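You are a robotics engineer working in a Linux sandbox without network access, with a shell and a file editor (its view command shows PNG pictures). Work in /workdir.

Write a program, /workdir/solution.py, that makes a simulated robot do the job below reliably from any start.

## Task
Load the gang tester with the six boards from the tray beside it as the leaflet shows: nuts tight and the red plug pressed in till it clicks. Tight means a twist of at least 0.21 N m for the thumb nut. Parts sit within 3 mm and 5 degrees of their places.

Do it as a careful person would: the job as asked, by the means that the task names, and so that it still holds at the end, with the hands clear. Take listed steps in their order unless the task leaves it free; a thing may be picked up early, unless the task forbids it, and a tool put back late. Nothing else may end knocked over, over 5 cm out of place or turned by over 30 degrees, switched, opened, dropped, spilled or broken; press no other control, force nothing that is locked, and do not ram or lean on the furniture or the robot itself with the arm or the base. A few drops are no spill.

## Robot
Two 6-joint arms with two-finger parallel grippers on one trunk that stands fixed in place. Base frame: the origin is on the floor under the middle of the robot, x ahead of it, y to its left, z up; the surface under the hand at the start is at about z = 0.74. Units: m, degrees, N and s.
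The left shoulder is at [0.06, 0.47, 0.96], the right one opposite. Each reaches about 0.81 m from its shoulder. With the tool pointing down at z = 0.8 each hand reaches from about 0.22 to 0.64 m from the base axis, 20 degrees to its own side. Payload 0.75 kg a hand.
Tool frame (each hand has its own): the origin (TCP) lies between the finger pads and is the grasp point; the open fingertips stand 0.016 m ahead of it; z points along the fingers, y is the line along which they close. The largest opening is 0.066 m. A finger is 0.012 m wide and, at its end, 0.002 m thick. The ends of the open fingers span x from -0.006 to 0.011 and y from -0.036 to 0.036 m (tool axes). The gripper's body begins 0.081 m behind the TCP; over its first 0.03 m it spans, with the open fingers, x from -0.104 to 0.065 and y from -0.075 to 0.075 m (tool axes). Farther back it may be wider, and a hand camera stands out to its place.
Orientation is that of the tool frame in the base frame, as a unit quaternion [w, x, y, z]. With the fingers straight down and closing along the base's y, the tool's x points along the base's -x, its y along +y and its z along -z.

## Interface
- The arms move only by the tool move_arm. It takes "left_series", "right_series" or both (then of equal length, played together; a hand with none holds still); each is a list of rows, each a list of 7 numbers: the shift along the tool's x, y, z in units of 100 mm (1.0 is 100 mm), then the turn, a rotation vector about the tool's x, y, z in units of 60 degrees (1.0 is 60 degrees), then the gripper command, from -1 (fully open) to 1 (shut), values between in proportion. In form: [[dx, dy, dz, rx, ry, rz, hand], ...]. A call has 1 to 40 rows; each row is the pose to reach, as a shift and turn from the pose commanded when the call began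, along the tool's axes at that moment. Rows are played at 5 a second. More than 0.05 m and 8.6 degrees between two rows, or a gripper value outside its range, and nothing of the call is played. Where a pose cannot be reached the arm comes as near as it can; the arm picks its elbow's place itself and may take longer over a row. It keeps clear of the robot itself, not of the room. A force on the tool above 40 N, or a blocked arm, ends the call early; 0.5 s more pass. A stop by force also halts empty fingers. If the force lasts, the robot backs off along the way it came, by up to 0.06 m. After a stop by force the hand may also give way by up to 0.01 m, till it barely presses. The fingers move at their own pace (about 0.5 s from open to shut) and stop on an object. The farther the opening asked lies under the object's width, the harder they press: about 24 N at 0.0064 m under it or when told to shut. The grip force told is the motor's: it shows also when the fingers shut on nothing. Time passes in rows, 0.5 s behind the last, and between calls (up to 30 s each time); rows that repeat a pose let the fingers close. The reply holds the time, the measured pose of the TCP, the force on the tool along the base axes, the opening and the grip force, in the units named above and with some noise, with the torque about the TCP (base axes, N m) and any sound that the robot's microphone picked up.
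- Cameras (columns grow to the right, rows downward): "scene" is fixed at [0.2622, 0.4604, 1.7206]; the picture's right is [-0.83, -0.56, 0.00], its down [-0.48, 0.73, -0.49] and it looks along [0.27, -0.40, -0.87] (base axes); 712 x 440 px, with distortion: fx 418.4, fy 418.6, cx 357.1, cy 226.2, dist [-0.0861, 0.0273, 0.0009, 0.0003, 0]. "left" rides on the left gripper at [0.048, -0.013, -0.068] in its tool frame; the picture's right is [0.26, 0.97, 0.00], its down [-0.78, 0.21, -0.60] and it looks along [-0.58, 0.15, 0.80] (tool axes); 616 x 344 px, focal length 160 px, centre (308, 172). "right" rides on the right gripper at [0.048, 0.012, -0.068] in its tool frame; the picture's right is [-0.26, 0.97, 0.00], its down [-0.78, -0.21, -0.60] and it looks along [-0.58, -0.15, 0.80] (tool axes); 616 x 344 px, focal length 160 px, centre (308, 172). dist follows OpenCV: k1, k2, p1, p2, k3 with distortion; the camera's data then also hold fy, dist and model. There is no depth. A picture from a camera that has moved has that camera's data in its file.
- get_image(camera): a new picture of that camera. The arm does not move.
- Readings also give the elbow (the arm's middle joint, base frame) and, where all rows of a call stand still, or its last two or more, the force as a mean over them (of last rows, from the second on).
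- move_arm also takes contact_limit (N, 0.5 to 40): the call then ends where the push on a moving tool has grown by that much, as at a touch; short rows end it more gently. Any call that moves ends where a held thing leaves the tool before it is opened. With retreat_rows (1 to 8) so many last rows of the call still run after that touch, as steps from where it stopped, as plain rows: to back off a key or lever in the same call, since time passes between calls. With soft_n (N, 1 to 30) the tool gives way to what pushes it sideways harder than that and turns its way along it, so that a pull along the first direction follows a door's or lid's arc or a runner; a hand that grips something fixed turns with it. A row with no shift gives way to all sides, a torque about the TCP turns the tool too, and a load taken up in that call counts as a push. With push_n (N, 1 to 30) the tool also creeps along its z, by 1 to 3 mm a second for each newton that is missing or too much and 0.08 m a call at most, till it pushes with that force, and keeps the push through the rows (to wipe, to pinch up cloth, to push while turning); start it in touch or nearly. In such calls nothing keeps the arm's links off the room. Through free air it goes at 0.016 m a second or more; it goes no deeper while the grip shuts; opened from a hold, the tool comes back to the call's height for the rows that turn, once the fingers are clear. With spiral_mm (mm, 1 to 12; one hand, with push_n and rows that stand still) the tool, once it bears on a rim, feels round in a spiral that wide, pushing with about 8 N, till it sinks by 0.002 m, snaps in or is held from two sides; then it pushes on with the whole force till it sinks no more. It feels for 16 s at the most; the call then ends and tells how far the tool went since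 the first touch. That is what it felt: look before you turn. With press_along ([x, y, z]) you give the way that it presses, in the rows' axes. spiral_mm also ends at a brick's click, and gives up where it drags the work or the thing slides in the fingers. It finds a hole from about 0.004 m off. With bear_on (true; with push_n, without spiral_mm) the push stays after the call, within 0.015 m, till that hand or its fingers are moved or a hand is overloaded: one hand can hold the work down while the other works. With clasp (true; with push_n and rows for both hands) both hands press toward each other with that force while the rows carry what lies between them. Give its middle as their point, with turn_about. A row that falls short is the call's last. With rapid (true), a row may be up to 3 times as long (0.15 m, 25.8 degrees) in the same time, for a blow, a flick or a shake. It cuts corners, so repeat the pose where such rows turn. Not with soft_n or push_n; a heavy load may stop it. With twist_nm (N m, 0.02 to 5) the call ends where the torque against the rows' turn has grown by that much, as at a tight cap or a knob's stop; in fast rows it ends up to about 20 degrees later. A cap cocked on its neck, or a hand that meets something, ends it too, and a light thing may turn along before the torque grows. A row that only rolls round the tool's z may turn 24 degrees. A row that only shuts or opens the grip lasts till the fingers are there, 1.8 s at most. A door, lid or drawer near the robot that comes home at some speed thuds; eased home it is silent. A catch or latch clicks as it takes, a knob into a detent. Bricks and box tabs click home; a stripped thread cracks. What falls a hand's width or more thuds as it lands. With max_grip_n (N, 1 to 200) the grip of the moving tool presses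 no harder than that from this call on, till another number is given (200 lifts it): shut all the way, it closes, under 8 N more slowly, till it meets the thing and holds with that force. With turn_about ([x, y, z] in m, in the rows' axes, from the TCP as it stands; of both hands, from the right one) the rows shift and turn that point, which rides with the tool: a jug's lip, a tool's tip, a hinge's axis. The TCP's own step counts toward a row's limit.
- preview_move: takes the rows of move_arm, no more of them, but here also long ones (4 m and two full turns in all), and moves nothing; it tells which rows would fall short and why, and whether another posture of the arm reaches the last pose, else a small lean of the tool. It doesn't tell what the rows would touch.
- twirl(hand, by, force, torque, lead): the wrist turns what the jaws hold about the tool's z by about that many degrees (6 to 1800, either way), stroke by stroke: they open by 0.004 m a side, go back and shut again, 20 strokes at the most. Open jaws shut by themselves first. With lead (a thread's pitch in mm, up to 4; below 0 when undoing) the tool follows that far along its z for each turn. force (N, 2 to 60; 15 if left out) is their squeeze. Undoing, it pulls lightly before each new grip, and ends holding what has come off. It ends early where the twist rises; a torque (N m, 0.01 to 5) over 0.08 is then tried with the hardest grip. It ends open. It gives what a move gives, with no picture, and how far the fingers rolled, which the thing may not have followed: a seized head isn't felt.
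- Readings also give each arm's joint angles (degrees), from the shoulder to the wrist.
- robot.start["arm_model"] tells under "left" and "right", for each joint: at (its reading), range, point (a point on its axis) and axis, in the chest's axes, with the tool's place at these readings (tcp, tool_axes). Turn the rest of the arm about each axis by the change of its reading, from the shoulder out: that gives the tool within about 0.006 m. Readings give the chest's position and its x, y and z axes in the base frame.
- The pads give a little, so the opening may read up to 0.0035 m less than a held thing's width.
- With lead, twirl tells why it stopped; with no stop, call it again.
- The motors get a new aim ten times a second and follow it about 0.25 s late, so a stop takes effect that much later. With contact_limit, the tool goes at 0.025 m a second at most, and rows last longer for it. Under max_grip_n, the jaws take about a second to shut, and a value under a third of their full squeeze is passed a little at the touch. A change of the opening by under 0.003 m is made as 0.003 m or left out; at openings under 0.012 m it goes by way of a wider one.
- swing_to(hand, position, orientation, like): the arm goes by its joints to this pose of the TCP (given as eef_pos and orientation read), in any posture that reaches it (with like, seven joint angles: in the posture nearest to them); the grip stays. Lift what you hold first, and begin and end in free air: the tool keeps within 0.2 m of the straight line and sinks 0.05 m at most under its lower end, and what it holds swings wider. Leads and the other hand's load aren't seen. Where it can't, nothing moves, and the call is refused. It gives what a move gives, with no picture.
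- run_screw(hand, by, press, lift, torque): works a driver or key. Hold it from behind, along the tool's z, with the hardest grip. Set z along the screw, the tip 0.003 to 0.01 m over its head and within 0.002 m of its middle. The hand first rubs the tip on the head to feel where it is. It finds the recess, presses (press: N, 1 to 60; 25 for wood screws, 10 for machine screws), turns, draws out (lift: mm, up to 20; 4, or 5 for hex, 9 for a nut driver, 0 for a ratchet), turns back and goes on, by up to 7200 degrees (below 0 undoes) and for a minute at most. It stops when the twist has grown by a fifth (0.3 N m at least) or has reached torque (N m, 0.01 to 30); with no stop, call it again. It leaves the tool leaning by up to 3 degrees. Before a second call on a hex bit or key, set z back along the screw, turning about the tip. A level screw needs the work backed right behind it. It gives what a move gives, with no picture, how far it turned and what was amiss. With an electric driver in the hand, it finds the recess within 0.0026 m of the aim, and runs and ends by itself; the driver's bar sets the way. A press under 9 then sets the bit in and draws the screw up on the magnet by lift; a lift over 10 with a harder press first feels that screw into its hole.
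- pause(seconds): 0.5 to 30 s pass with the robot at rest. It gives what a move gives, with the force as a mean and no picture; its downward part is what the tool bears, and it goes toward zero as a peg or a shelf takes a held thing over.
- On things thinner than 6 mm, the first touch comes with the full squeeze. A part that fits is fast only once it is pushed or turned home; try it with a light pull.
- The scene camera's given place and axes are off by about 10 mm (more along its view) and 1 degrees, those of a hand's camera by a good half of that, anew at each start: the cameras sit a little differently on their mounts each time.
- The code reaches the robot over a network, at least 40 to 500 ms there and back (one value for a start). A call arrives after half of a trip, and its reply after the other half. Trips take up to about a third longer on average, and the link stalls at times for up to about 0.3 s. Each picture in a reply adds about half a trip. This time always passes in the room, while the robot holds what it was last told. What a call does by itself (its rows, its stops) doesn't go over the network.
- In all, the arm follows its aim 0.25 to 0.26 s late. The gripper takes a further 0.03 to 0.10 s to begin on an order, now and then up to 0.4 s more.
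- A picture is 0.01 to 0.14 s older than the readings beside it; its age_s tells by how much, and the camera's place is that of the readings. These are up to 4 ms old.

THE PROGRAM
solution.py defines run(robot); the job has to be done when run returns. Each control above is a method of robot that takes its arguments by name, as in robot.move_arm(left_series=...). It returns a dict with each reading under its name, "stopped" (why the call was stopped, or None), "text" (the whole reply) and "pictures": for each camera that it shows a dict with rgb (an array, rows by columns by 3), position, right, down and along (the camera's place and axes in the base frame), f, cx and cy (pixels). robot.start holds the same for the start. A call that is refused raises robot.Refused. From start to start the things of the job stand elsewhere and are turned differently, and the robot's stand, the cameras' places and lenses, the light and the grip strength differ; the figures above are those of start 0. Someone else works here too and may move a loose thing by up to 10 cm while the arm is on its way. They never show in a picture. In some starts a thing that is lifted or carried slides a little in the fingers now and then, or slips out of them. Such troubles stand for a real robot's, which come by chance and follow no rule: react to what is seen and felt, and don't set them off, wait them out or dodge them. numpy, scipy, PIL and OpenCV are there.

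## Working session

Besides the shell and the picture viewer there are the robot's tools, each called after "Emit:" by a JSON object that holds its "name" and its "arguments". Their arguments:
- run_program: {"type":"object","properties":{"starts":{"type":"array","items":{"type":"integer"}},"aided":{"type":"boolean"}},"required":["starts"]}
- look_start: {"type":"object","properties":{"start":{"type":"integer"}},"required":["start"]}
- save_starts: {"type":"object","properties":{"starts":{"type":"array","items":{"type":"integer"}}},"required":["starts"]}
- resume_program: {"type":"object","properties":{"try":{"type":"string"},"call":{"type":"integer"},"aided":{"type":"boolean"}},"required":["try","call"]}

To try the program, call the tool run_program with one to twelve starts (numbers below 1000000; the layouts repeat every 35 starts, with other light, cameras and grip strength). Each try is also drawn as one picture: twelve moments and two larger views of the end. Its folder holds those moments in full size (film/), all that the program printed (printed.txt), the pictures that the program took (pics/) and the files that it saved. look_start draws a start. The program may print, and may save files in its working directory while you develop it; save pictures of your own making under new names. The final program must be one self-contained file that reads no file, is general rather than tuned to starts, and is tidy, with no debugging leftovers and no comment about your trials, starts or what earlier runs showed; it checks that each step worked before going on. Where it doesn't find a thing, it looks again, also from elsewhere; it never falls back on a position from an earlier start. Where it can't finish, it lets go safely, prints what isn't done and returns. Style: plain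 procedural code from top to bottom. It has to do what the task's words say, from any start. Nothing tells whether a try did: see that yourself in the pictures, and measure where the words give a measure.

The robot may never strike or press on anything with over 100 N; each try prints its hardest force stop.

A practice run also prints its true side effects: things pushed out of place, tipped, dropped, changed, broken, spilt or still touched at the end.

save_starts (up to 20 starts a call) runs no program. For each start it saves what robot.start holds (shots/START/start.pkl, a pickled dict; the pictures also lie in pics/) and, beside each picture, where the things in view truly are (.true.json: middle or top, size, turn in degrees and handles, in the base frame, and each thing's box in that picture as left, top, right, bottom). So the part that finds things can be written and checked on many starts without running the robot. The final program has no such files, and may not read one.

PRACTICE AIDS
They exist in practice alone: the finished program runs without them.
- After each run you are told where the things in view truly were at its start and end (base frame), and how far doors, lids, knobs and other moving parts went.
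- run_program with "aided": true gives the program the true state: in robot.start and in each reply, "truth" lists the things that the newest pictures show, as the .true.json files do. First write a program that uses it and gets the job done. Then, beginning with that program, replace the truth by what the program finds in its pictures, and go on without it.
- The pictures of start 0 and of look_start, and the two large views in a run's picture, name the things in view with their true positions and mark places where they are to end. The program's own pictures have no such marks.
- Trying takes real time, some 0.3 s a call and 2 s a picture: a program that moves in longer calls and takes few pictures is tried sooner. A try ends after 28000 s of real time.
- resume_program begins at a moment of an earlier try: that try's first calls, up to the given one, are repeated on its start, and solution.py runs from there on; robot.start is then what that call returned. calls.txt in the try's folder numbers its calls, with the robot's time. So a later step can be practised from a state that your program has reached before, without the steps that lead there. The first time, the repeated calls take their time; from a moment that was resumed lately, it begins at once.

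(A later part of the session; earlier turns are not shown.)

View /workdir/runs/004_start1/film.png

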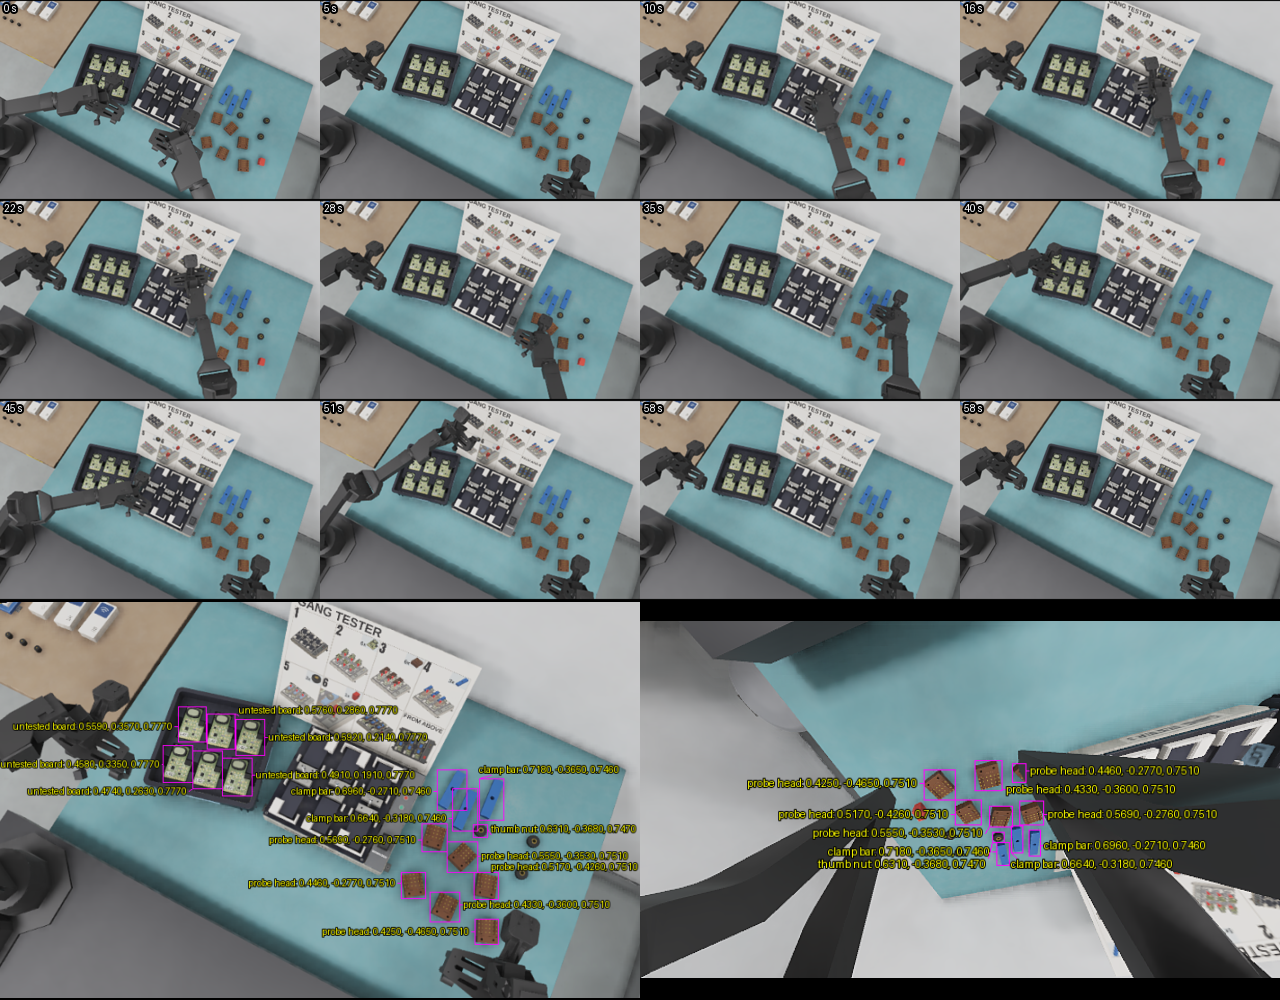

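```bash
cd /workdir; cat > dev/sheet.py <<'EOF'
import sys,glob,cv2,numpy as np,os
def sheet(files,out,cols=2,s=1.6,rot=True,crop=None):
    ims=[]
    for f in files:
        im=cv2.imread(f)
        if rot and 'scene' not in f: im=im[::-1,::-1].copy()
        if crop: im=im[crop[1]:crop[3],crop[0]:crop[2]]
        im=cv2.resize(im,None,fx=s,fy=s,interpolation=cv2.INTER_CUBIC)
        if ims and im.shape!=ims[0].shape: im=cv2.resize(im,ims[0].shape[1::-1])
        cv2.putText(im,os.path.basename(f),(5,18),0,0.6,(0,255,255),2); ims.append(im)
    while len(ims)%cols: ims.append(np.zeros_like(ims[0]))
    cv2.imwrite(out,np.vstack([np.hstack(ims[i:i+cols]) for i in range(0,len(ims),cols)]))
if __name__=='__main__':
    d,out,cols,s=sys.argv[1:5]
    fs=[glob.glob(f'{d}/pics/{int(n):03d}_*.png')[0] for n in sys.argv[5:]]
    sheet(fs,out,int(cols),float(s))
EOF
python3 dev/sheet.py runs/004_start1 v/a.png 2 1.6 5 8 10 12 28 47; python3 dev/sheet.py runs/004_start1 v/b.png 2 1.6 15 17 19 21 24 57 59 61;  python3 dev/sheet.py runs/004_start1 v/c.png 2 1.6 31 33 35 38 43 45 50 52
```

```text
(no output)
```

View /workdir/v/a.png

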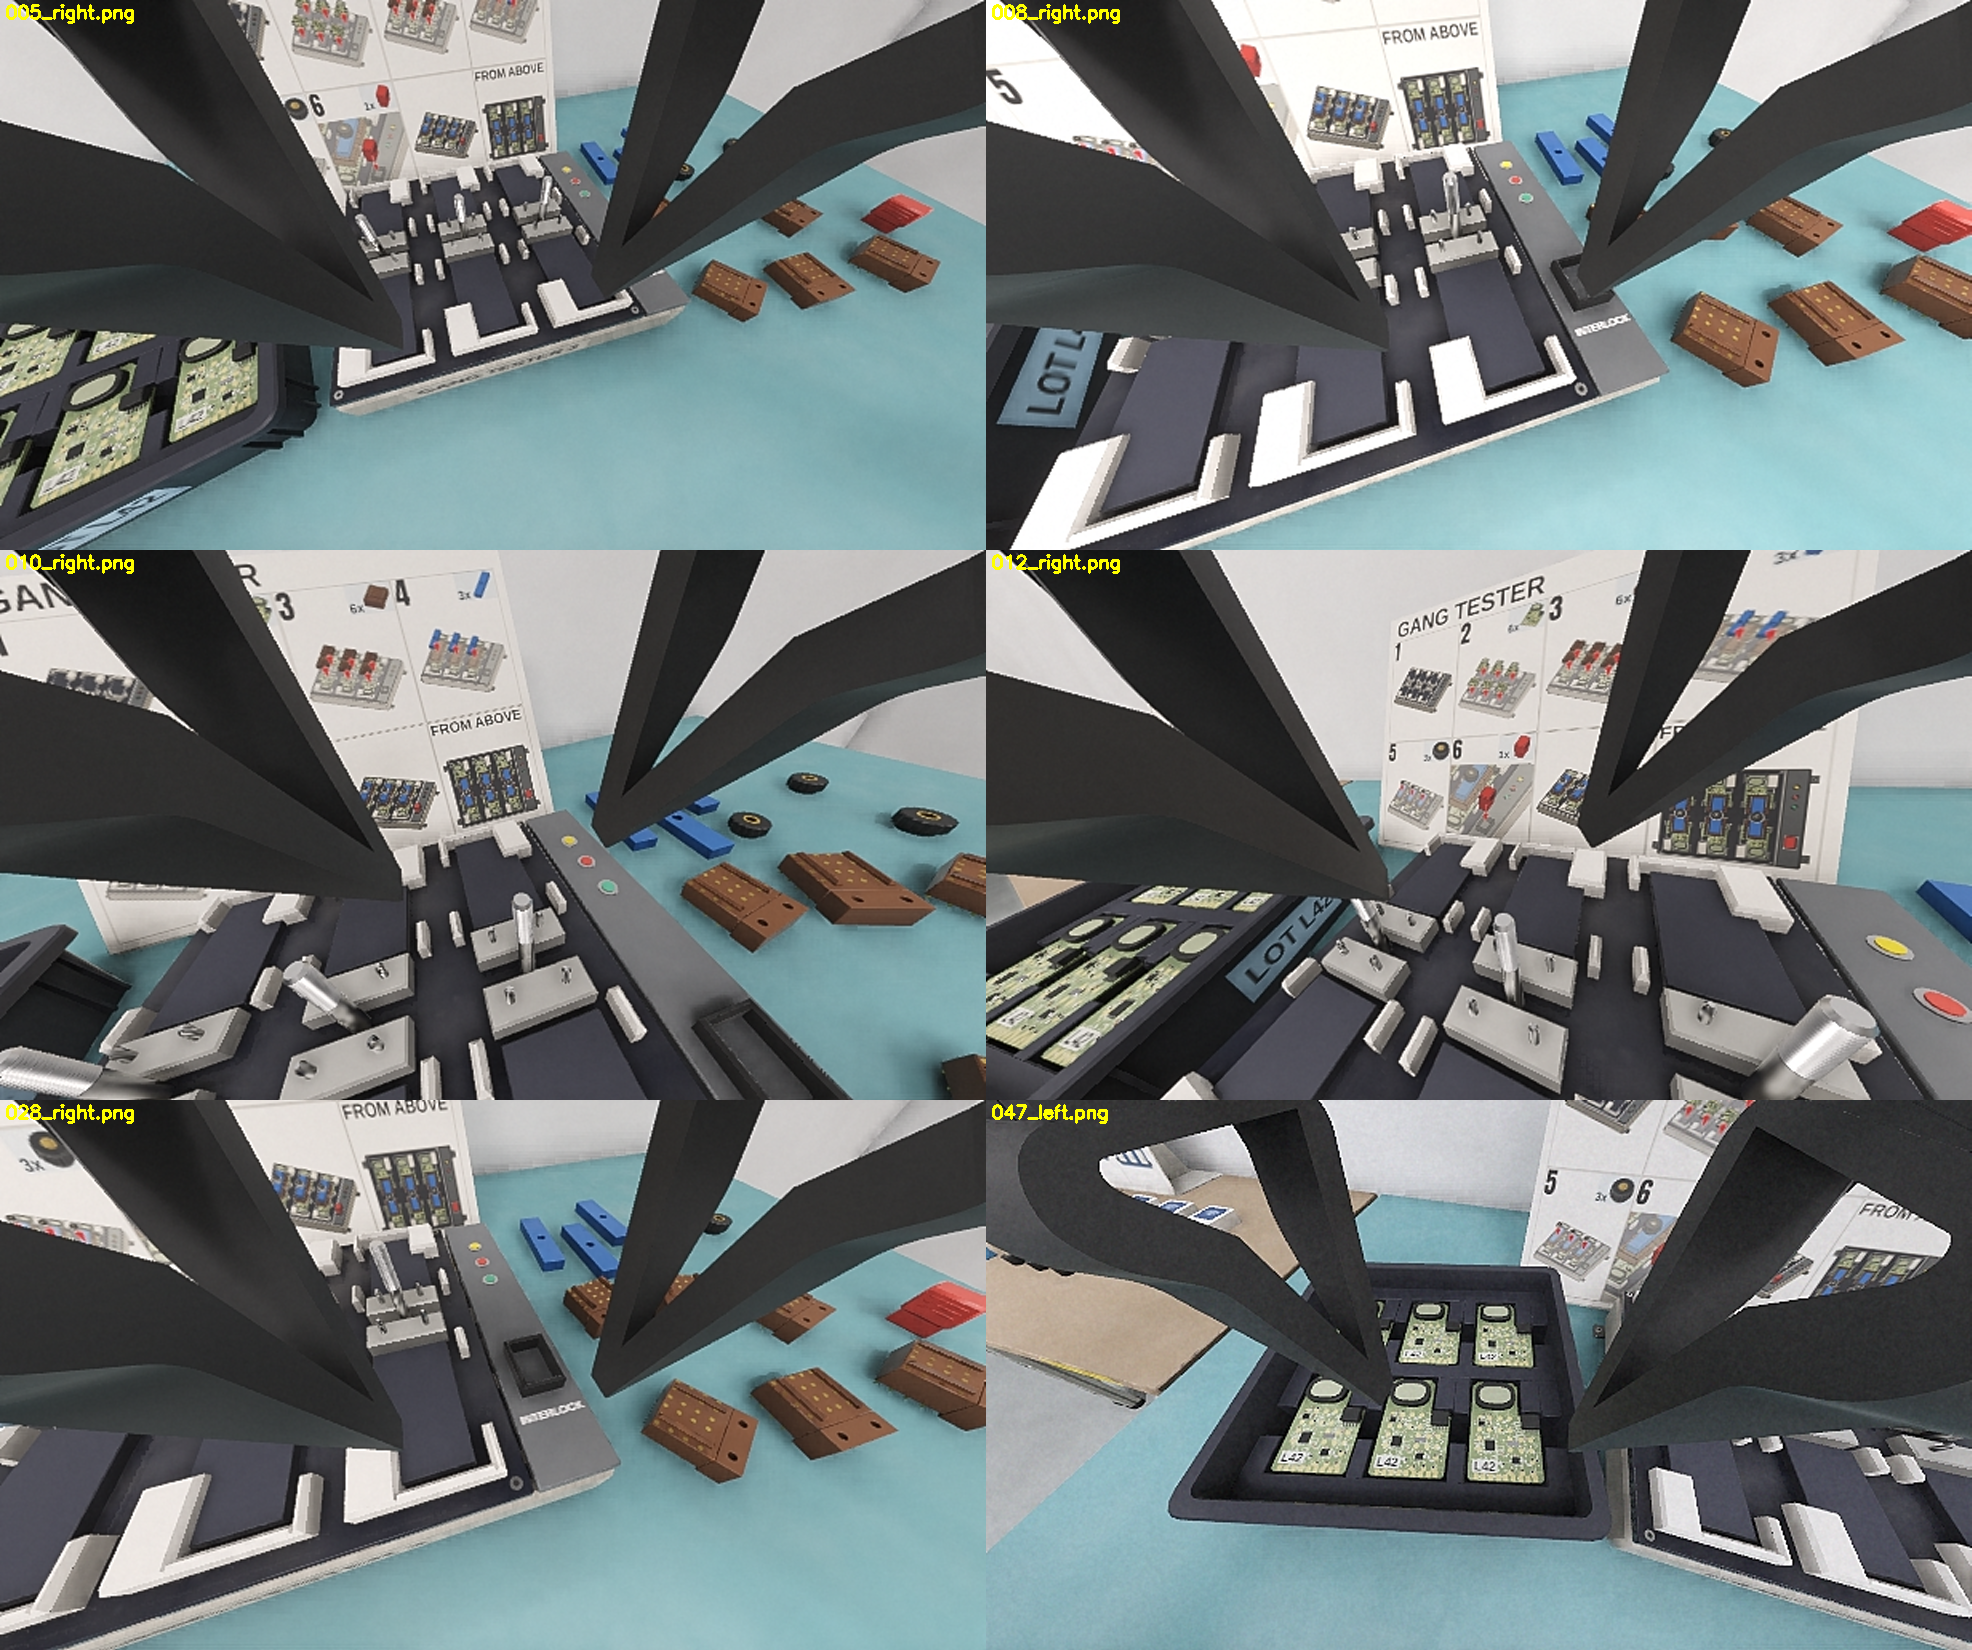

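View /workdir/v/b.png

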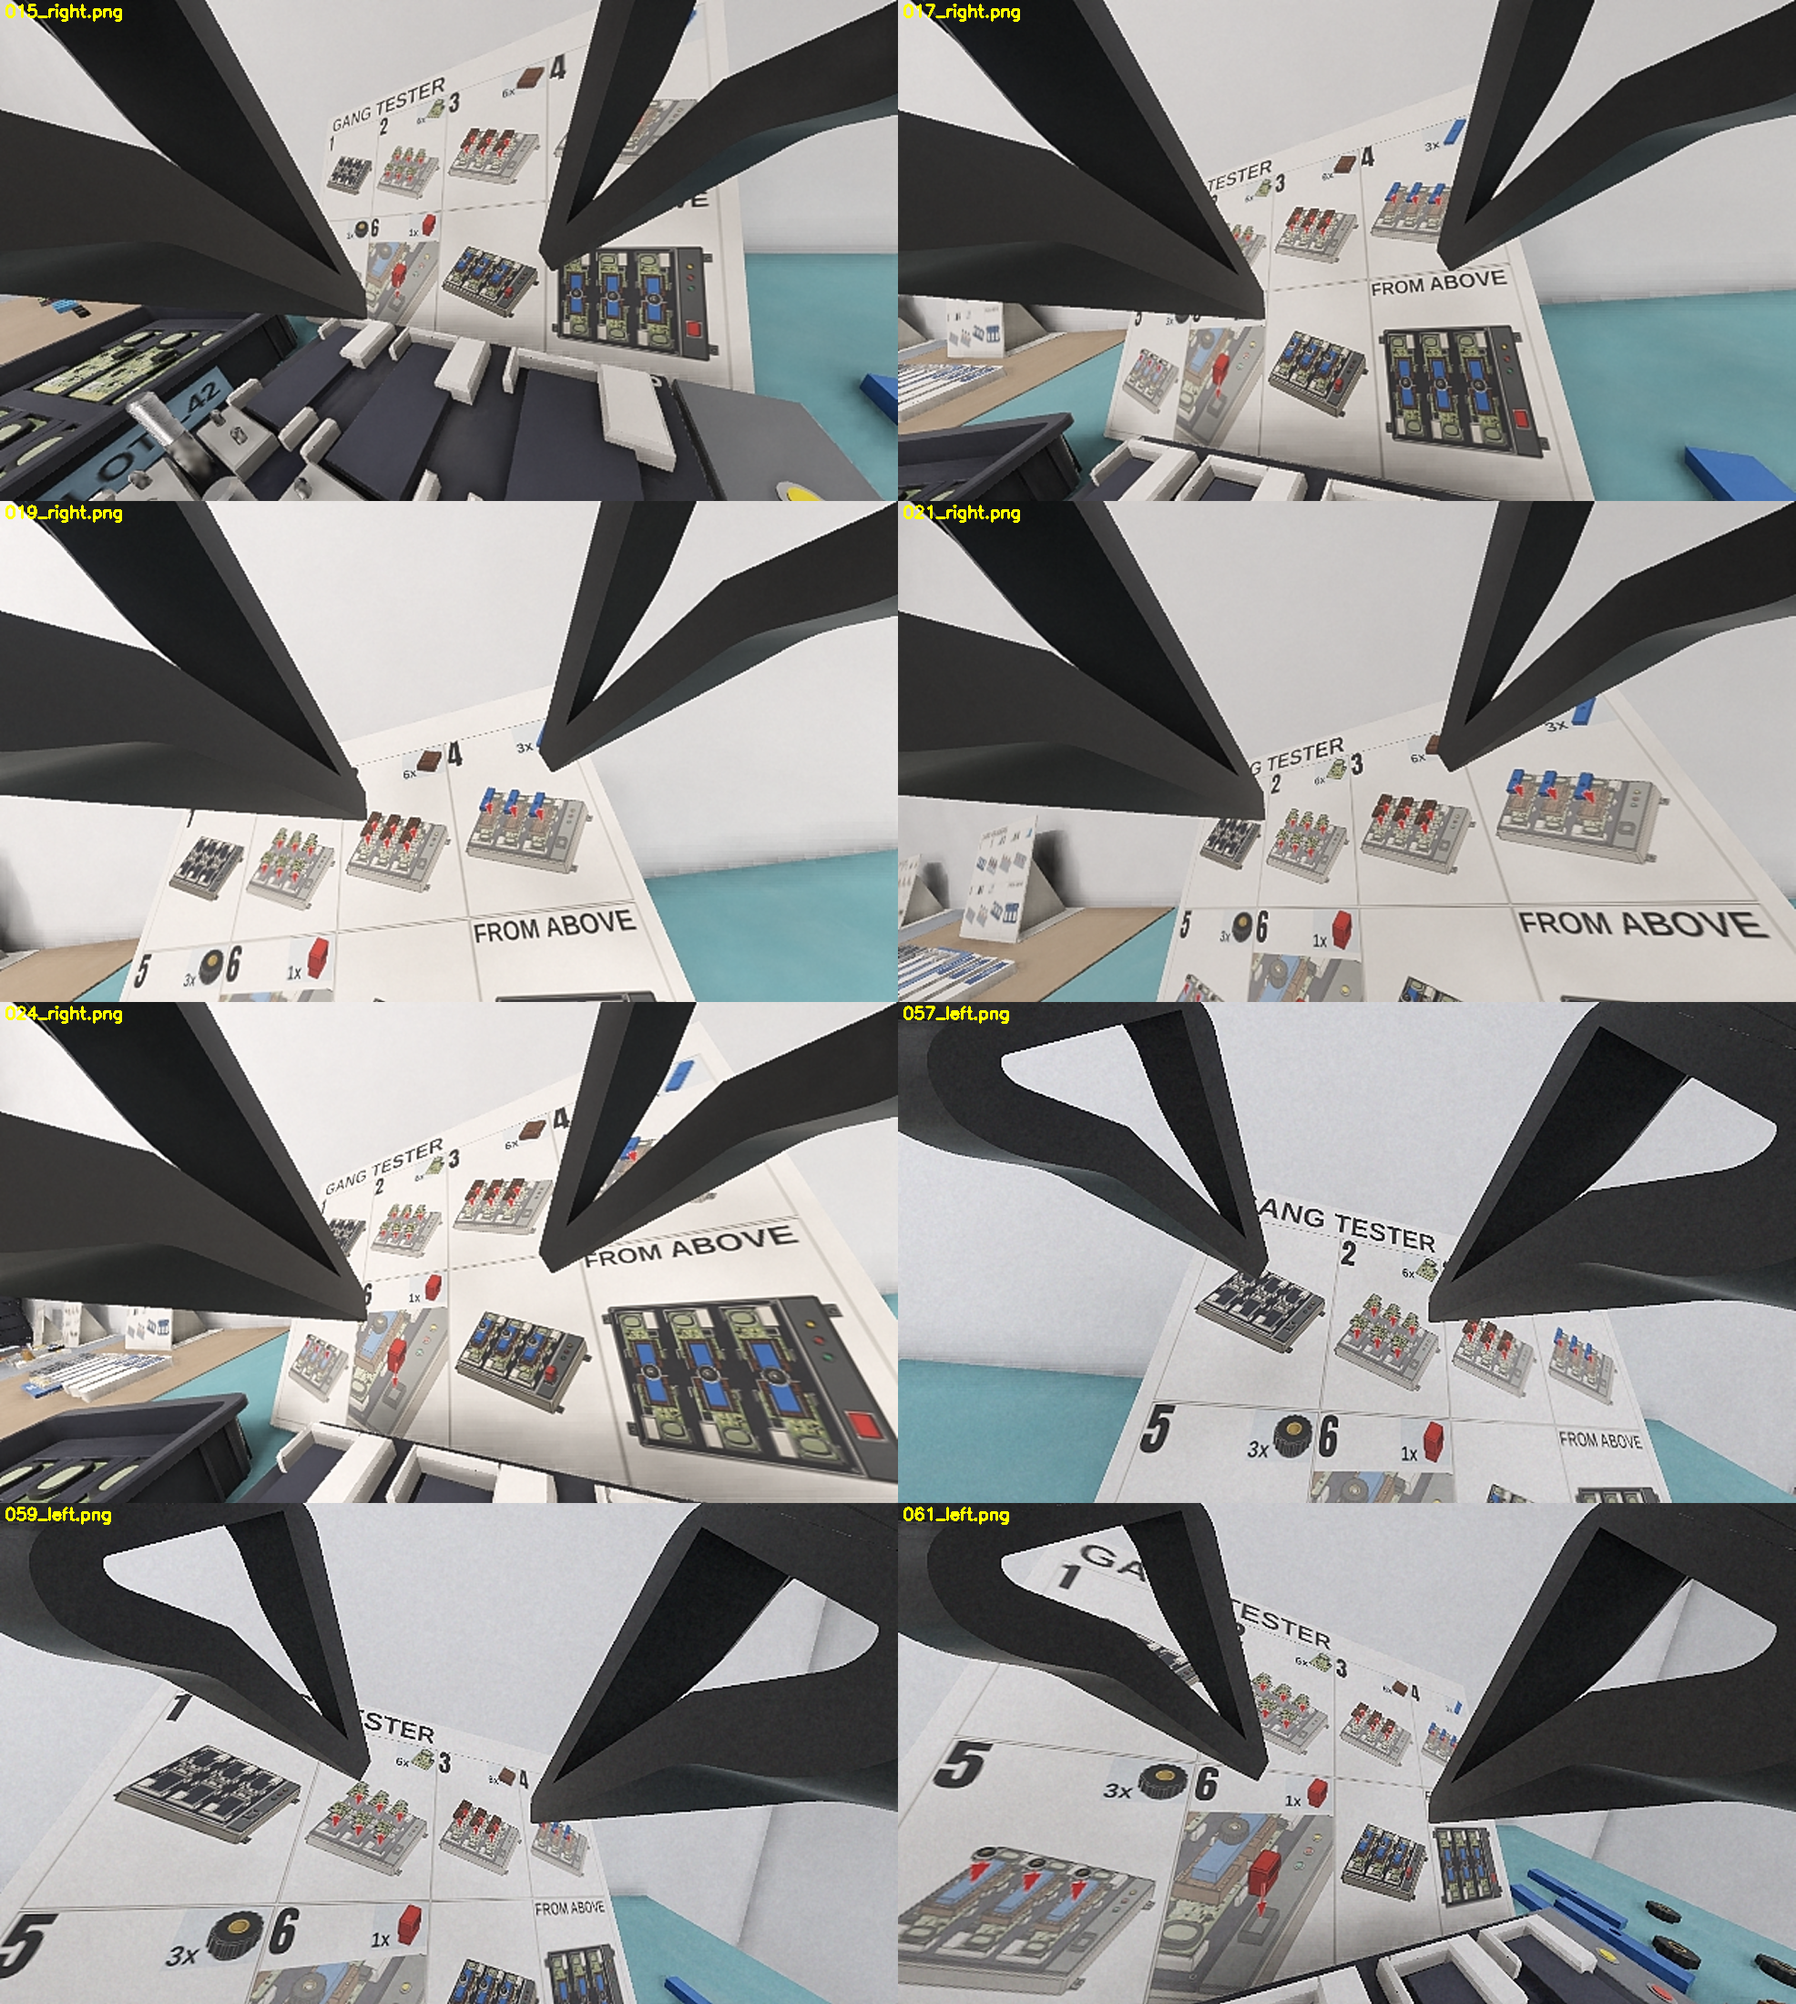

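View /workdir/v/c.png

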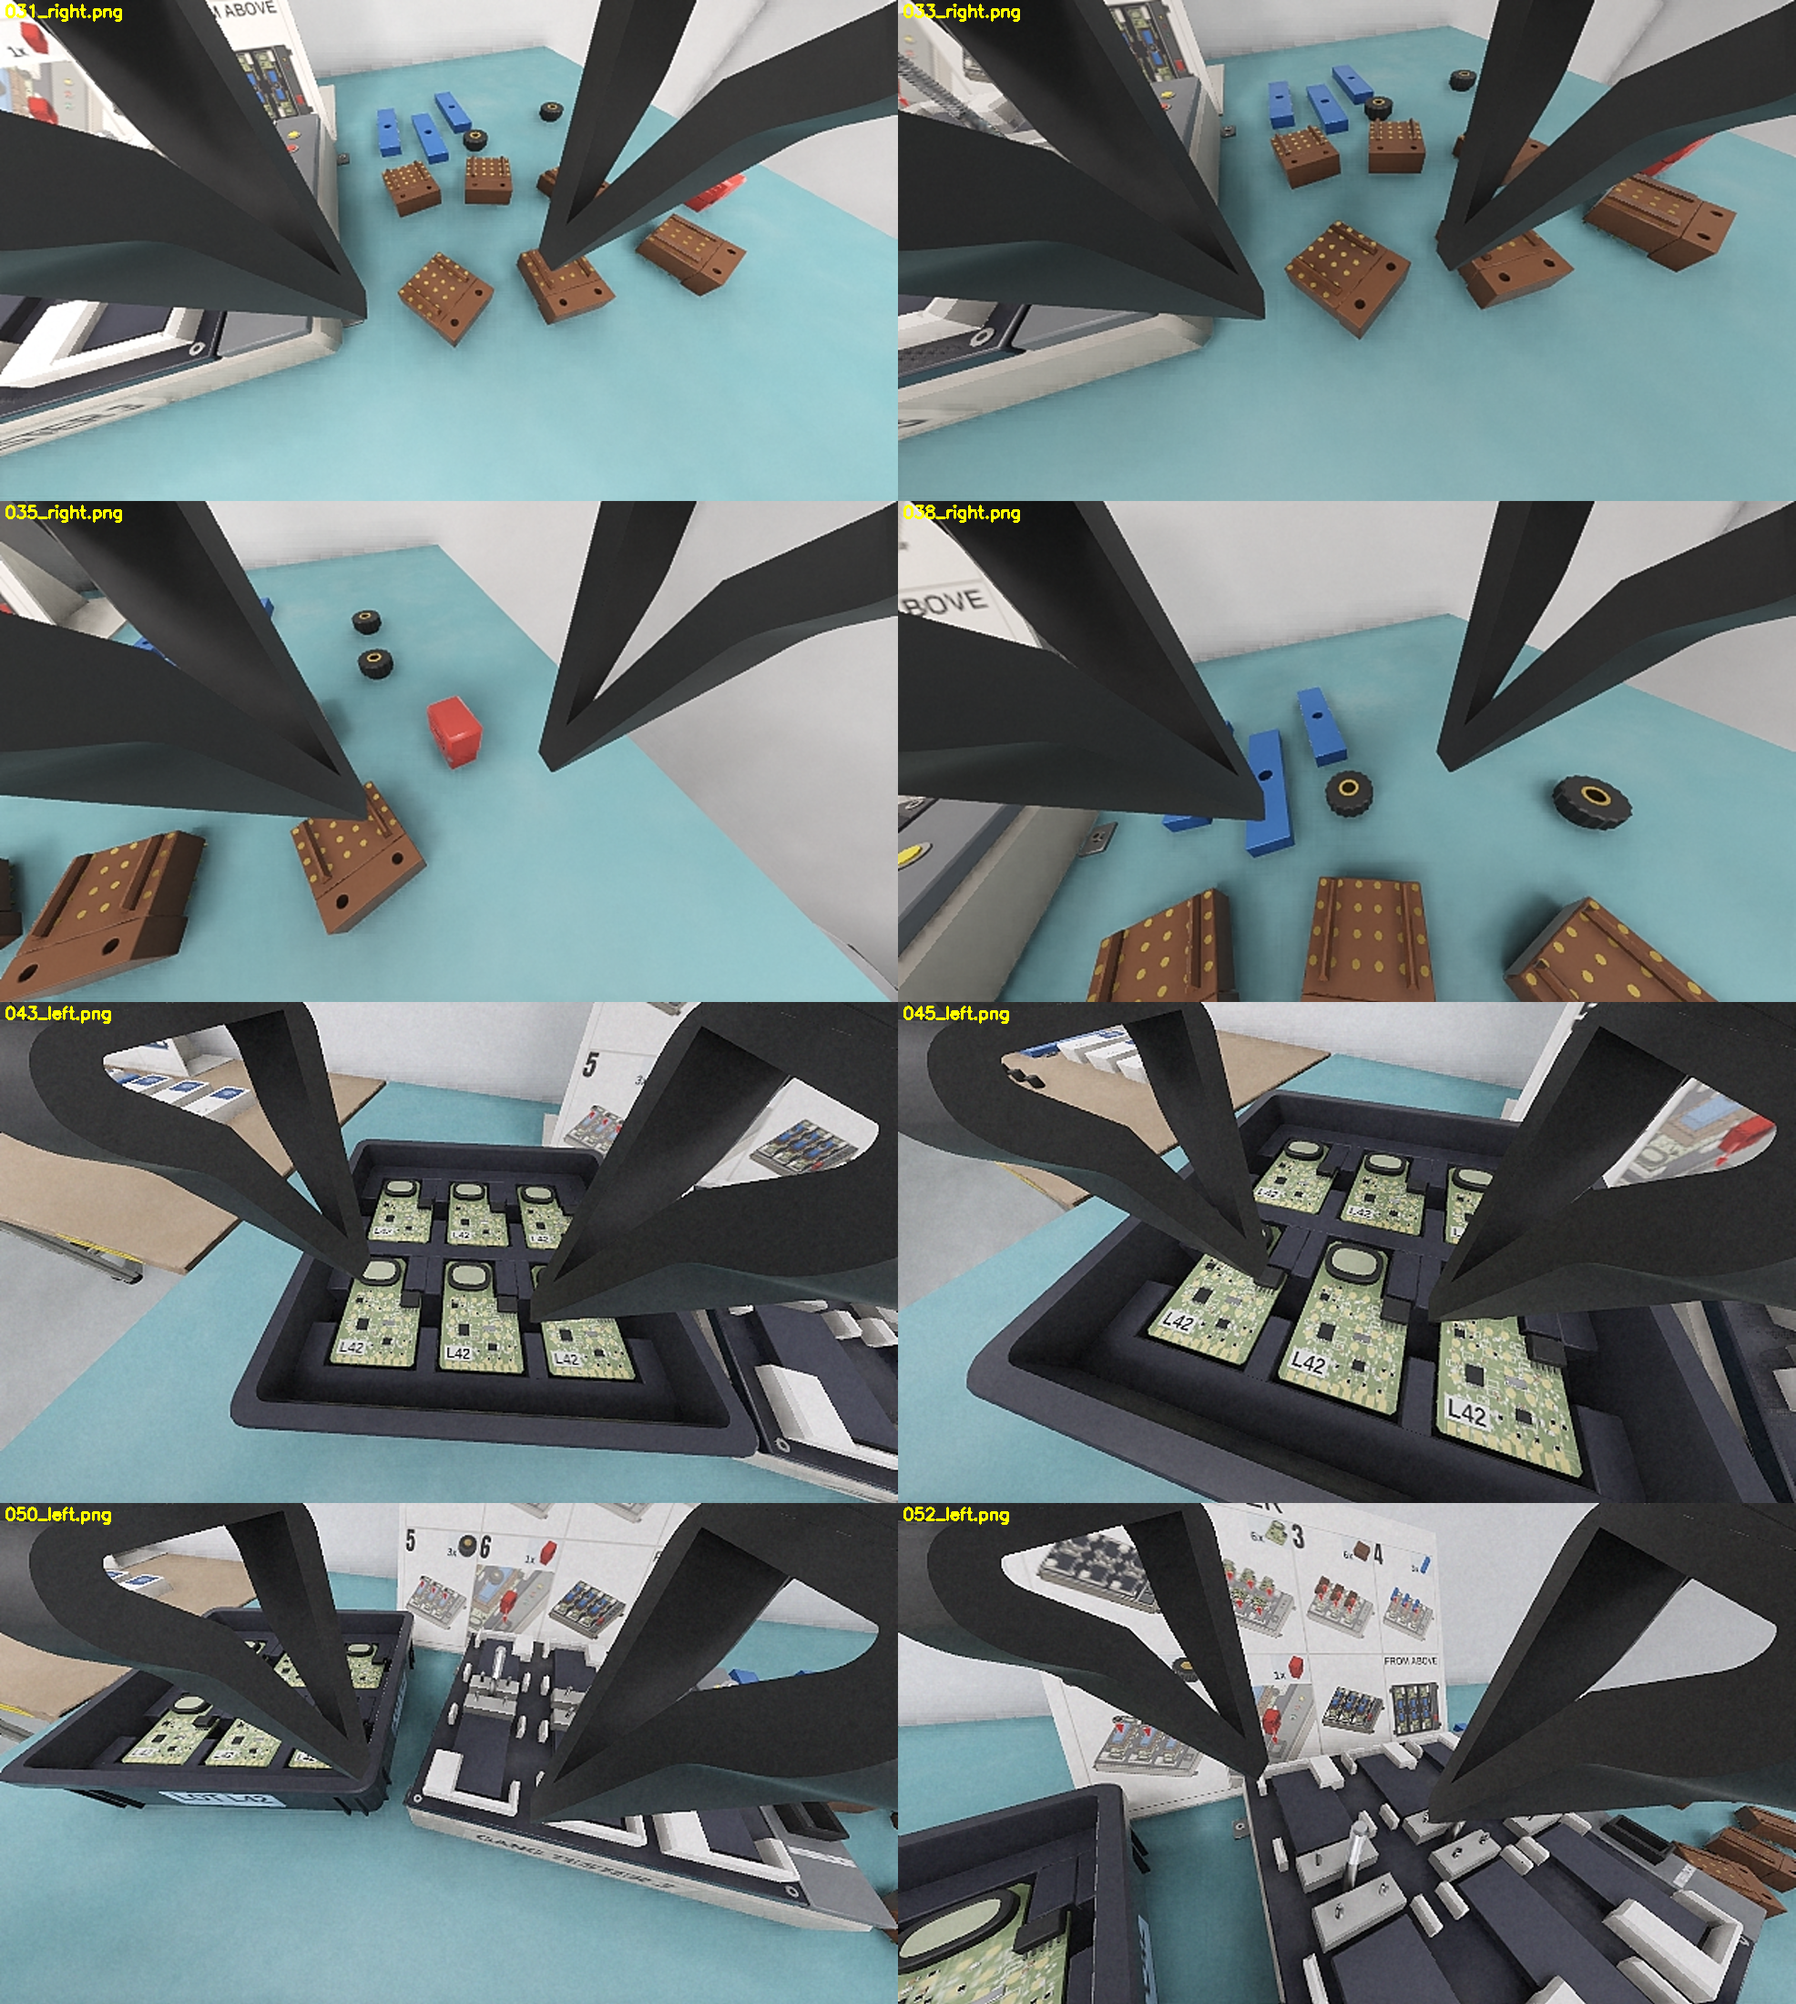

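```bash
cd /workdir
cat > dev/kin.py <<'EOF'
import numpy as np
from scipy.spatial.transform import Rotation as Rot
def rx(a): c,s=np.cos(np.radians(a)),np.sin(np.radians(a)); return np.array([[1,0,0],[0,c,-s],[0,s,c]])
def ry(a): c,s=np.cos(np.radians(a)),np.sin(np.radians(a)); return np.array([[c,0,s],[0,1,0],[-s,0,c]])
def rz(a): c,s=np.cos(np.radians(a)),np.sin(np.radians(a)); return np.array([[c,-s,0],[s,c,0],[0,0,1]])
def frame(p=(0,0,0),R=None):
    T=np.eye(4); T[:3,3]=p
    if R is not None: T[:3,:3]=R
    return T
def inv(T): return frame(-T[:3,:3].T@T[:3,3],T[:3,:3].T)
def rotvec(R): return Rot.from_matrix(R).as_rotvec(degrees=True)
def rotm(v): return Rot.from_rotvec(v,degrees=True).as_matrix()
SIDE={'left':-1,'right':1}
UP,FORE,HAND,BEND=0.30594,0.3,0.1997,11.31
def shoulder(h): return np.array([0.06,-0.47*SIDE[h],0.96])
def fk(h,q):
    s=SIDE[h]; A=rz(s*q[0]); B=A@ry(q[1]+q[2]); R=B@rz(s*q[3])@ry(q[4])@rz(s*q[5])
    return frame(shoulder(h)+UP*(A@ry(q[1]+BEND))[:,2]+FORE*B[:,2]+HAND*R[:,2],R)
def reach(h,T): return np.linalg.norm(T[:3,3]-HAND*T[:3,2]-shoulder(h))
def ik(h,T):
    s=SIDE[h]; w=T[:3,3]-HAND*T[:3,2]-shoulder(h); d=min(np.linalg.norm(w),UP+FORE-1e-7)
    q1=np.degrees(np.arctan2(w[1],w[0])); e=np.arccos((d*d-UP*UP-FORE*FORE)/(2*UP*FORE))
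    q2=np.degrees(np.arctan2(np.hypot(w[0],w[1]),w[2])-np.arctan2(FORE*np.sin(e),UP+FORE*np.cos(e)))-BEND
    q3=np.degrees(e)+BEND
    M=(rz(q1)@ry(q2+q3)).T@T[:3,:3]
    return np.array([s*q1,q2,q3,s*np.degrees(np.arctan2(M[1,2],M[0,2])),np.degrees(np.arccos(np.clip(M[2,2],-1,1))),s*np.degrees(np.arctan2(M[2,1],-M[2,0]))])
def read_pose(r,h):
    q=r[h+'_orientation']; return frame(r[h+'_eef_pos'],Rot.from_quat([q[1],q[2],q[3],q[0]]).as_matrix())
def read_q(r,h): return np.array(r[h+'_joint angles'])[[0,1,3,4,5,6]]
def tool(p,yaw=0,tilt=0,roll=0): return frame(p,rz(yaw)@ry(180-tilt)@rz(roll))
EOF
cat > dev/ex_base.py <<'EOF'
import pickle,time
LOG=[]; CMD={}; G={'left':-1,'right':-1}
def swing(robot,h,T):
    q=Rot.from_matrix(T[:3,:3]).as_quat(); j=ik(h,T)
    r=robot.swing_to(hand=h,position=[float(x) for x in T[:3,3]],orientation=[float(x) for x in q[[3,0,1,2]]],like=[float(x) for x in np.insert(j,2,0)])
    CMD[h]=T; LOG.append(dict(kind='move',h=h,cmd=T,r=r)); rep(h,r); return r
def rep(h,r):
    print(h,np.round(CMD[h][:3,3],3),'dq',np.round(read_q(r,h)-ik(h,CMD[h]),2),'dp',np.round((read_pose(r,h)-CMD[h])[:3,3]*1e3,1),r[h+'_ft_force'],r[h+'_finger_gap'],r['stopped'],r['t'])
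def goq(robot,h,T,grip=None,hold=2,**kw):
    if grip is not None: G[h]=grip
    q0,q1=ik(h,CMD[h]),ik(h,T); n=int(max(np.abs(q1-q0).max()/4,1))+1
    Ts=[fk(h,q0+(q1-q0)*k/n) for k in list(range(1,n+1))+[n]*hold]
    while Ts:
        rows=[]
        for X in Ts[:40]:
            D=inv(CMD[h])@X; rows.append([float(x) for x in (*D[:3,3]/0.1,*rotvec(D[:3,:3])/60,G[h])])
        r=robot.move_arm(**{h+'_series':rows},**kw); CMD[h]=Ts[:40][-1]; Ts=Ts[40:]
    LOG.append(dict(kind='move',h=h,cmd=T,r=r)); rep(h,r); return r
def snap(robot,c):
    r=robot.get_image(camera=c); LOG.append(dict(kind='pic',h=c,r=r,last=[l for l in LOG if l['kind']=='move'][-1]['r'])); return r
EOF
cat > dev/ex2.py <<'EOF'
def run(robot):
    swing(robot,'left',tool([0.35,0.4,1.0])); swing(robot,'right',tool([0.33,-0.4,1.0])); snap(robot,'scene')
    h='right'
    for g in (-1,-0.5,0,0.5,1):
        goq(robot,h,tool([0.40,-0.45,0.95]),g,hold=4); snap(robot,h)
    for p,yaw,tilt,roll in [([0.50,-0.40,0.90],10,25,170),([0.47,-0.53,0.83],10,30,170),([0.43,-0.37,0.83],10,30,170),([0.63,-0.37,0.83],10,30,170),([0.52,-0.2,0.93],30,30,120),([0.50,-0.17,0.85],30,30,120),([0.50,-0.11,0.87],30,30,130),([0.56,-0.11,0.89],30,30,130),([0.62,-0.11,0.88],35,35,130),([0.56,-0.03,0.92],40,35,130),([0.5,-0.1,0.96],30,20,90),([0.48,-0.14,0.86],30,10,-40),([0.53,-0.20,0.84],30,15,-50),([0.40,-0.10,0.84],0,10,0),([0.43,-0.17,0.83],0,0,0),([0.4,-0.4,0.95],0,0,0),([0.42,-0.53,0.80],0,20,0),([0.33,-0.4,1.0],0,0,0)]:
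        goq(robot,h,tool(p,yaw,tilt,roll),-1); snap(robot,h)
    h='left'
    for g in (-1,-0.5,0,0.5,1):
        goq(robot,h,tool([0.40,0.55,0.95]),g,hold=4); snap(robot,h)
    for p,yaw,tilt,roll in [([0.50,0.33,0.95],-20,30,-150),([0.47,0.27,0.87],-20,30,-150),([0.57,0.29,0.87],-20,30,-150),([0.52,0.12,0.95],-40,30,-130),([0.50,0.06,0.88],-40,30,-130),([0.58,0.06,0.89],-40,35,-130),([0.48,0.12,0.95],-40,10,0),([0.50,0.11,0.86],-40,15,40),([0.38,0.03,0.84],0,10,0),([0.35,0.4,1.0],0,0,0)]:
        goq(robot,h,tool(p,yaw,tilt,roll),-1); snap(robot,h)
    pickle.dump(LOG,open('log.pkl','wb'))
EOF
cat dev/kin.py dev/ex_base.py dev/ex2.py > solution.py
python3 - <<'EOF'
import sys; sys.path.insert(0,'/workdir/dev')
from kin import *
import pickle
L=pickle.load(open('/workdir/runs/004_start1/log.pkl','rb'))
for r in L[::6]:
    if 't' in r:
        for h in SIDE:
            T=read_pose(r,h); q=read_q(r,h); D=inv(T)@fk(h,q)
            print(h,np.round(D[:3,3]*1e3,1),np.round(rotvec(D[:3,:3]),2),np.round(ik(h,T)-q,2))
for p,yaw,tilt,roll in [([0.50,-0.40,0.90],10,25,170),([0.47,-0.53,0.83],10,30,170),([0.43,-0.37,0.83],10,30,170),([0.63,-0.37,0.83],10,30,170),([0.52,-0.2,0.93],30,30,120),([0.62,-0.11,0.88],35,35,130),([0.56,-0.03,0.92],40,35,130),([0.5,-0.1,0.96],30,20,90),([0.48,-0.14,0.86],30,10,-40),([0.53,-0.20,0.84],30,15,-50)]:
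    T=tool(p,yaw,tilt,roll); print(reach('right',T).round(3),ik('right',T).round(0))
for p,yaw,tilt,roll in [([0.50,0.33,0.95],-20,30,-150),([0.47,0.27,0.87],-20,30,-150),([0.57,0.29,0.87],-20,30,-150),([0.52,0.12,0.95],-40,30,-130),([0.50,0.06,0.88],-40,30,-130),([0.58,0.06,0.89],-40,35,-130),([0.48,0.12,0.95],-40,10,0),([0.50,0.11,0.86],-40,15,40)]:
    T=tool(p,yaw,tilt,roll); print(reach('left',T).round(3),ik('left',T).round(0))
EOF
```

```text
left [-0.5 -0.3  0.2] [0.05 0.13 0.06] [ 0.04 -0.19  0.16 -0.09 -0.08  0.13]
right [-0.   0.9 -0.1] [ 0.02  0.06 -0.08] [-0.06 -0.18  0.27 -0.04 -0.14  0.02]
0.381 [  9.  10. 113.   1.  32. 168.]
0.324 [-14.  14. 127.  47.  16. 103.]
0.287 [  17.    9.  135.  -30.    7. -154.]
0.481 [ 10.  37.  86.   0.  27. 170.]
0.456 [ 31.  20.  94.  -0.  37. 121.]
0.558 [ 32.  47.  57.   2.  40. 126.]
0.565 [ 42.  45.  54.  -1.  46. 132.]
0.541 [ 41.  32.  65.  -4.  64. 103.]
0.509 [ 39.  35.  77.  -2.  58. -30.]
0.496 [ 30.  36.  82.   0.  48. -50.]
0.397 [ 17.   6. 109.   3.  35. 145.]
0.367 [ 28.  14. 117. -11.  20. 167.]
0.449 [ 19.  26.  96.   1.  28. 149.]
0.505 [ 37.  27.  78.   2.  45. 125.]
0.51 [ 44.  36.  77.  -3.  38. 135.]
0.556 [ 38.  46.  58.   2.  41. 127.]
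0.545 [40. 33. 63.  0. 74. -0.]
0.525 [ 39.  39.  71.   0.  55. -41.]
```

```bash
cd /workdir; sed -i 's/(\[0.47,-0.53,0.83\],10,30,170),(\[0.43,-0.37,0.83\],10,30,170)/([0.49,-0.53,0.83],-8,28,165),([0.45,-0.37,0.84],15,22,160)/; s/(\[0.47,0.27,0.87\],-20,30,-150)/([0.48,0.27,0.87],-25,28,-150)/' dev/ex2.py; cat dev/kin.py dev/ex_base.py dev/ex2.py > solution.py
```

```text
(no output)
```

Emit:
{"name": "run_program", "arguments": {"starts": [1]}}

```text
start 1: the program ran to its end; ended at 129 s after 81 calls; force stops 0; side effects: none; picture: runs/005_start1/film.png
truly, at the start (base frame, m): untested board middle [0.559, 0.357, 0.777], turned -77.0 degrees; probe head middle [0.446, -0.277, 0.751], turned -56.0 degrees; untested board middle [0.576, 0.286, 0.777], turned -77.0 degrees; probe head middle [0.433, -0.36, 0.751], turned -90.0 degrees; untested board middle [0.592, 0.214, 0.777], turned -77.0 degrees; probe head middle [0.425, -0.465, 0.751], turned -69.0 degrees; untested board middle [0.458, 0.335, 0.777], turned -77.0 degrees; probe head middle [0.569, -0.276, 0.751], turned -82.0 degrees; untested board middle [0.474, 0.263, 0.777], turned -77.0 degrees; probe head middle [0.555, -0.353, 0.751], turned -111.0 degrees; untested board middle [0.491, 0.191, 0.777], turned -77.0 degrees; probe head middle [0.517, -0.426, 0.751], turned -76.0 degrees; clamp bar middle [0.696, -0.271, 0.746], turned -95.0 degrees; clamp bar middle [0.664, -0.318, 0.746], turned -90.0 degrees; clamp bar middle [0.718, -0.365, 0.746], turned -90.0 degrees; thumb nut middle [0.631, -0.368, 0.747], turned -107.0 degrees
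truly, at the end (base frame, m): untested board middle [0.559, 0.357, 0.777], turned -77.0 degrees; probe head middle [0.446, -0.277, 0.751], turned -56.0 degrees; untested board middle [0.576, 0.286, 0.777], turned -77.0 degrees; probe head middle [0.433, -0.36, 0.751], turned -90.0 degrees; untested board middle [0.592, 0.214, 0.777], turned -77.0 degrees; probe head middle [0.425, -0.465, 0.751], turned -69.0 degrees; untested board middle [0.458, 0.335, 0.777], turned -77.0 degrees; probe head middle [0.569, -0.276, 0.751], turned -82.0 degrees; untested board middle [0.474, 0.263, 0.777], turned -77.0 degrees; probe head middle [0.555, -0.353, 0.751], turned -111.0 degrees; untested board middle [0.491, 0.191, 0.777], turned -77.0 degrees; probe head middle [0.517, -0.426, 0.751], turned -76.0 degrees; clamp bar middle [0.696, -0.271, 0.746], turned -95.0 degrees; clamp bar middle [0.664, -0.318, 0.746], turned -90.0 degrees; clamp bar middle [0.718, -0.365, 0.746], turned -90.0 degrees; thumb nut middle [0.631, -0.368, 0.747], turned -107.0 degrees
3 -0.2   0.84] dq [-0.06  0.58 -0.22 -0.25  0.44  0.16] dp [-1.1 -1.7 -4.4] [1.9, 0.7, 1.3] 0.0659 None 57.6
right [ 0.4  -0.1   0.84] dq [-0.07  2.08 -0.12  0.11 -0.1  -0.39] dp [ -2.2  -3.4 -17.2] [6.5, 7.5, -3.7] 0.0659 None 64.1
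right [ 0.43 -0.17  0.83] dq [-0.14  1.9   0.1  -0.1  -0.2   0.06] dp [ -2.7  -4.4 -15.8] [4.1, 3.4, -3.5] 0.0659 None 66.2
right [ 0.4  -0.4   0.95] dq [ 0.27  1.46 -0.    0.   -0.36  0.37] dp [-0.1  1.9 -9.3] [6.8, 1.8, -0.8] 0.0659 None 68.9
right [ 0.42 -0.53  0.8 ] dq [ 0.12  0.35 -0.27 -0.36  0.51  0.2 ] dp [-0.8  0.8 -1.5] [2.6, -1.2, 3.4] 0.0659 None 72.8
right [ 0.33 -0.4   1.  ] dq [-0.03  1.28  0.82  0.1  -0.4  -0.23] dp [ -2.2  -0.3 -10.6] [-0.1, 0.3, -3.3] 0.0659 None 77.2
left [0.4  0.55 0.95] dq [ 0.34  0.08  0.77 -0.2   0.35  0.34] dp [-5.5 -2.9 -4.7] [-6.1, -1.5, -0.1] 0.0659 None 80.1
left [0.4  0.55 0.95] dq [ 0.34  0.18  0.57 -0.1   0.35  0.14] dp [-4.  -2.7 -3.8] [-6.1, -1.8, -1.1] 0.05 None 82.2
left [0.4  0.55 0.95] dq [ 0.24  0.18  0.47 -0.    0.35  0.14] dp [-3.8 -2.3 -3.7] [-1.1, -0.9, -0.2] 0.033 None 84.1
left [0.4  0.55 0.95] dq [ 0.24  0.28  0.47  0.1   0.35 -0.06] dp [-3.6 -2.6 -3.6] [-2.9, -1.2, -0.3] 0.0169 None 86.0
left [0.4  0.55 0.95] dq [ 0.24  0.28  0.37 -0.1   0.35 -0.06] dp [-3.5 -1.8 -3.5] [-3.7, -1.0, -0.6] 0.0 None 88.1
left [0.5  0.33 0.95] dq [-0.    0.17  0.14 -0.44  0.32  0.17] dp [-2.   1.7 -2.8] [-0.2, 0.2, 2.7] 0.0659 None 97.8
left [0.48 0.27 0.87] dq [-0.08  0.2   0.18  0.49 -0.09 -0.54] dp [-1.1  0.9 -2.2] [0.4, -0.3, 3.7] 0.0659 None 99.5
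left [0.57 0.29 0.87] dq [ 0.09  0.28  0.94  0.17 -0.02 -0.26] dp [-6.3  1.4 -8.1] [-7.4, 1.9, 1.4] 0.0659 None 101.6
left [0.52 0.12 0.95] dq [ 0.1   0.35  0.79  0.26 -0.01 -0.09] dp [-4.4  0.7 -8.5] [-6.3, 3.8, -0.6] 0.0659 None 103.9
left [0.5  0.06 0.88] dq [ 0.13  0.48  0.51 -0.27  0.72  0.49] dp [-4.7  3.4 -9.5] [-5.8, 6.5, 1.0] 0.0659 None 105.6
left [0.58 0.06 0.89] dq [ 0.01  0.17  1.37  0.05 -0.08 -0.08] dp [ -4.4   3.9 -11.3] [-7.1, 4.8, 1.3] 0.0659 None 107.8
left [0.48 0.12 0.95] dq [-0.19  2.18  0.06 -0.14  0.06  0.21] dp [  0.5   2.5 -20.7] [7.7, -4.9, -2.6] 0.0659 None 115.3
left [0.5  0.11 0.86] dq [ 0.08  0.41  0.02 -0.15  0.17 -0.  ] dp [-1.3  0.6 -3.9] [1.7, -0.9, 2.6] 0.0659 None 118.6
left [0.38 0.03 0.84] dq [-0.14  0.61  0.59  0.04  0.07  0.01] dp [-1.9  4.7 -8.2] [-5.1, 7.6, -0.1] 0.0659 None 124.9
left [0.35 0.4  1.  ] dq [ 0.03  0.84  0.32 -0.1  -0.05 -0.07] dp [-0.7  0.6 -6. ] [5.6, -2.4, 2.4] 0.0659 None 128.6
```

```bash
cd /workdir; ls runs/005_start1/pics/*.png | xargs -n1 basename | tr '\n' ' '; python3 - <<'EOF'
import sys,glob; sys.path.insert(0,'dev')
from sheet import sheet
fs=sorted(glob.glob('runs/005_start1/pics/*.png'))[4:]
sheet(fs[5:17],'v/a.png',3,1.05,rot=False)
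EOF
```

```text
000_left.png 000_right.png 000_scene.png 003_scene.png 005_right.png 007_right.png 010_right.png 012_right.png 014_right.png 018_right.png 020_right.png 023_right.png 025_right.png 028_right.png 030_right.png 032_right.png 035_right.png 037_right.png 039_right.png 042_right.png 045_right.png 047_right.png 050_right.png 052_right.png 054_right.png 057_right.png 059_right.png 062_left.png 064_left.png 066_left.png 069_left.png 071_left.png 075_left.png 077_left.png 079_left.png 082_left.png 084_left.png 086_left.png 089_left.png 091_left.png 094_left.png 096_left.png 
```

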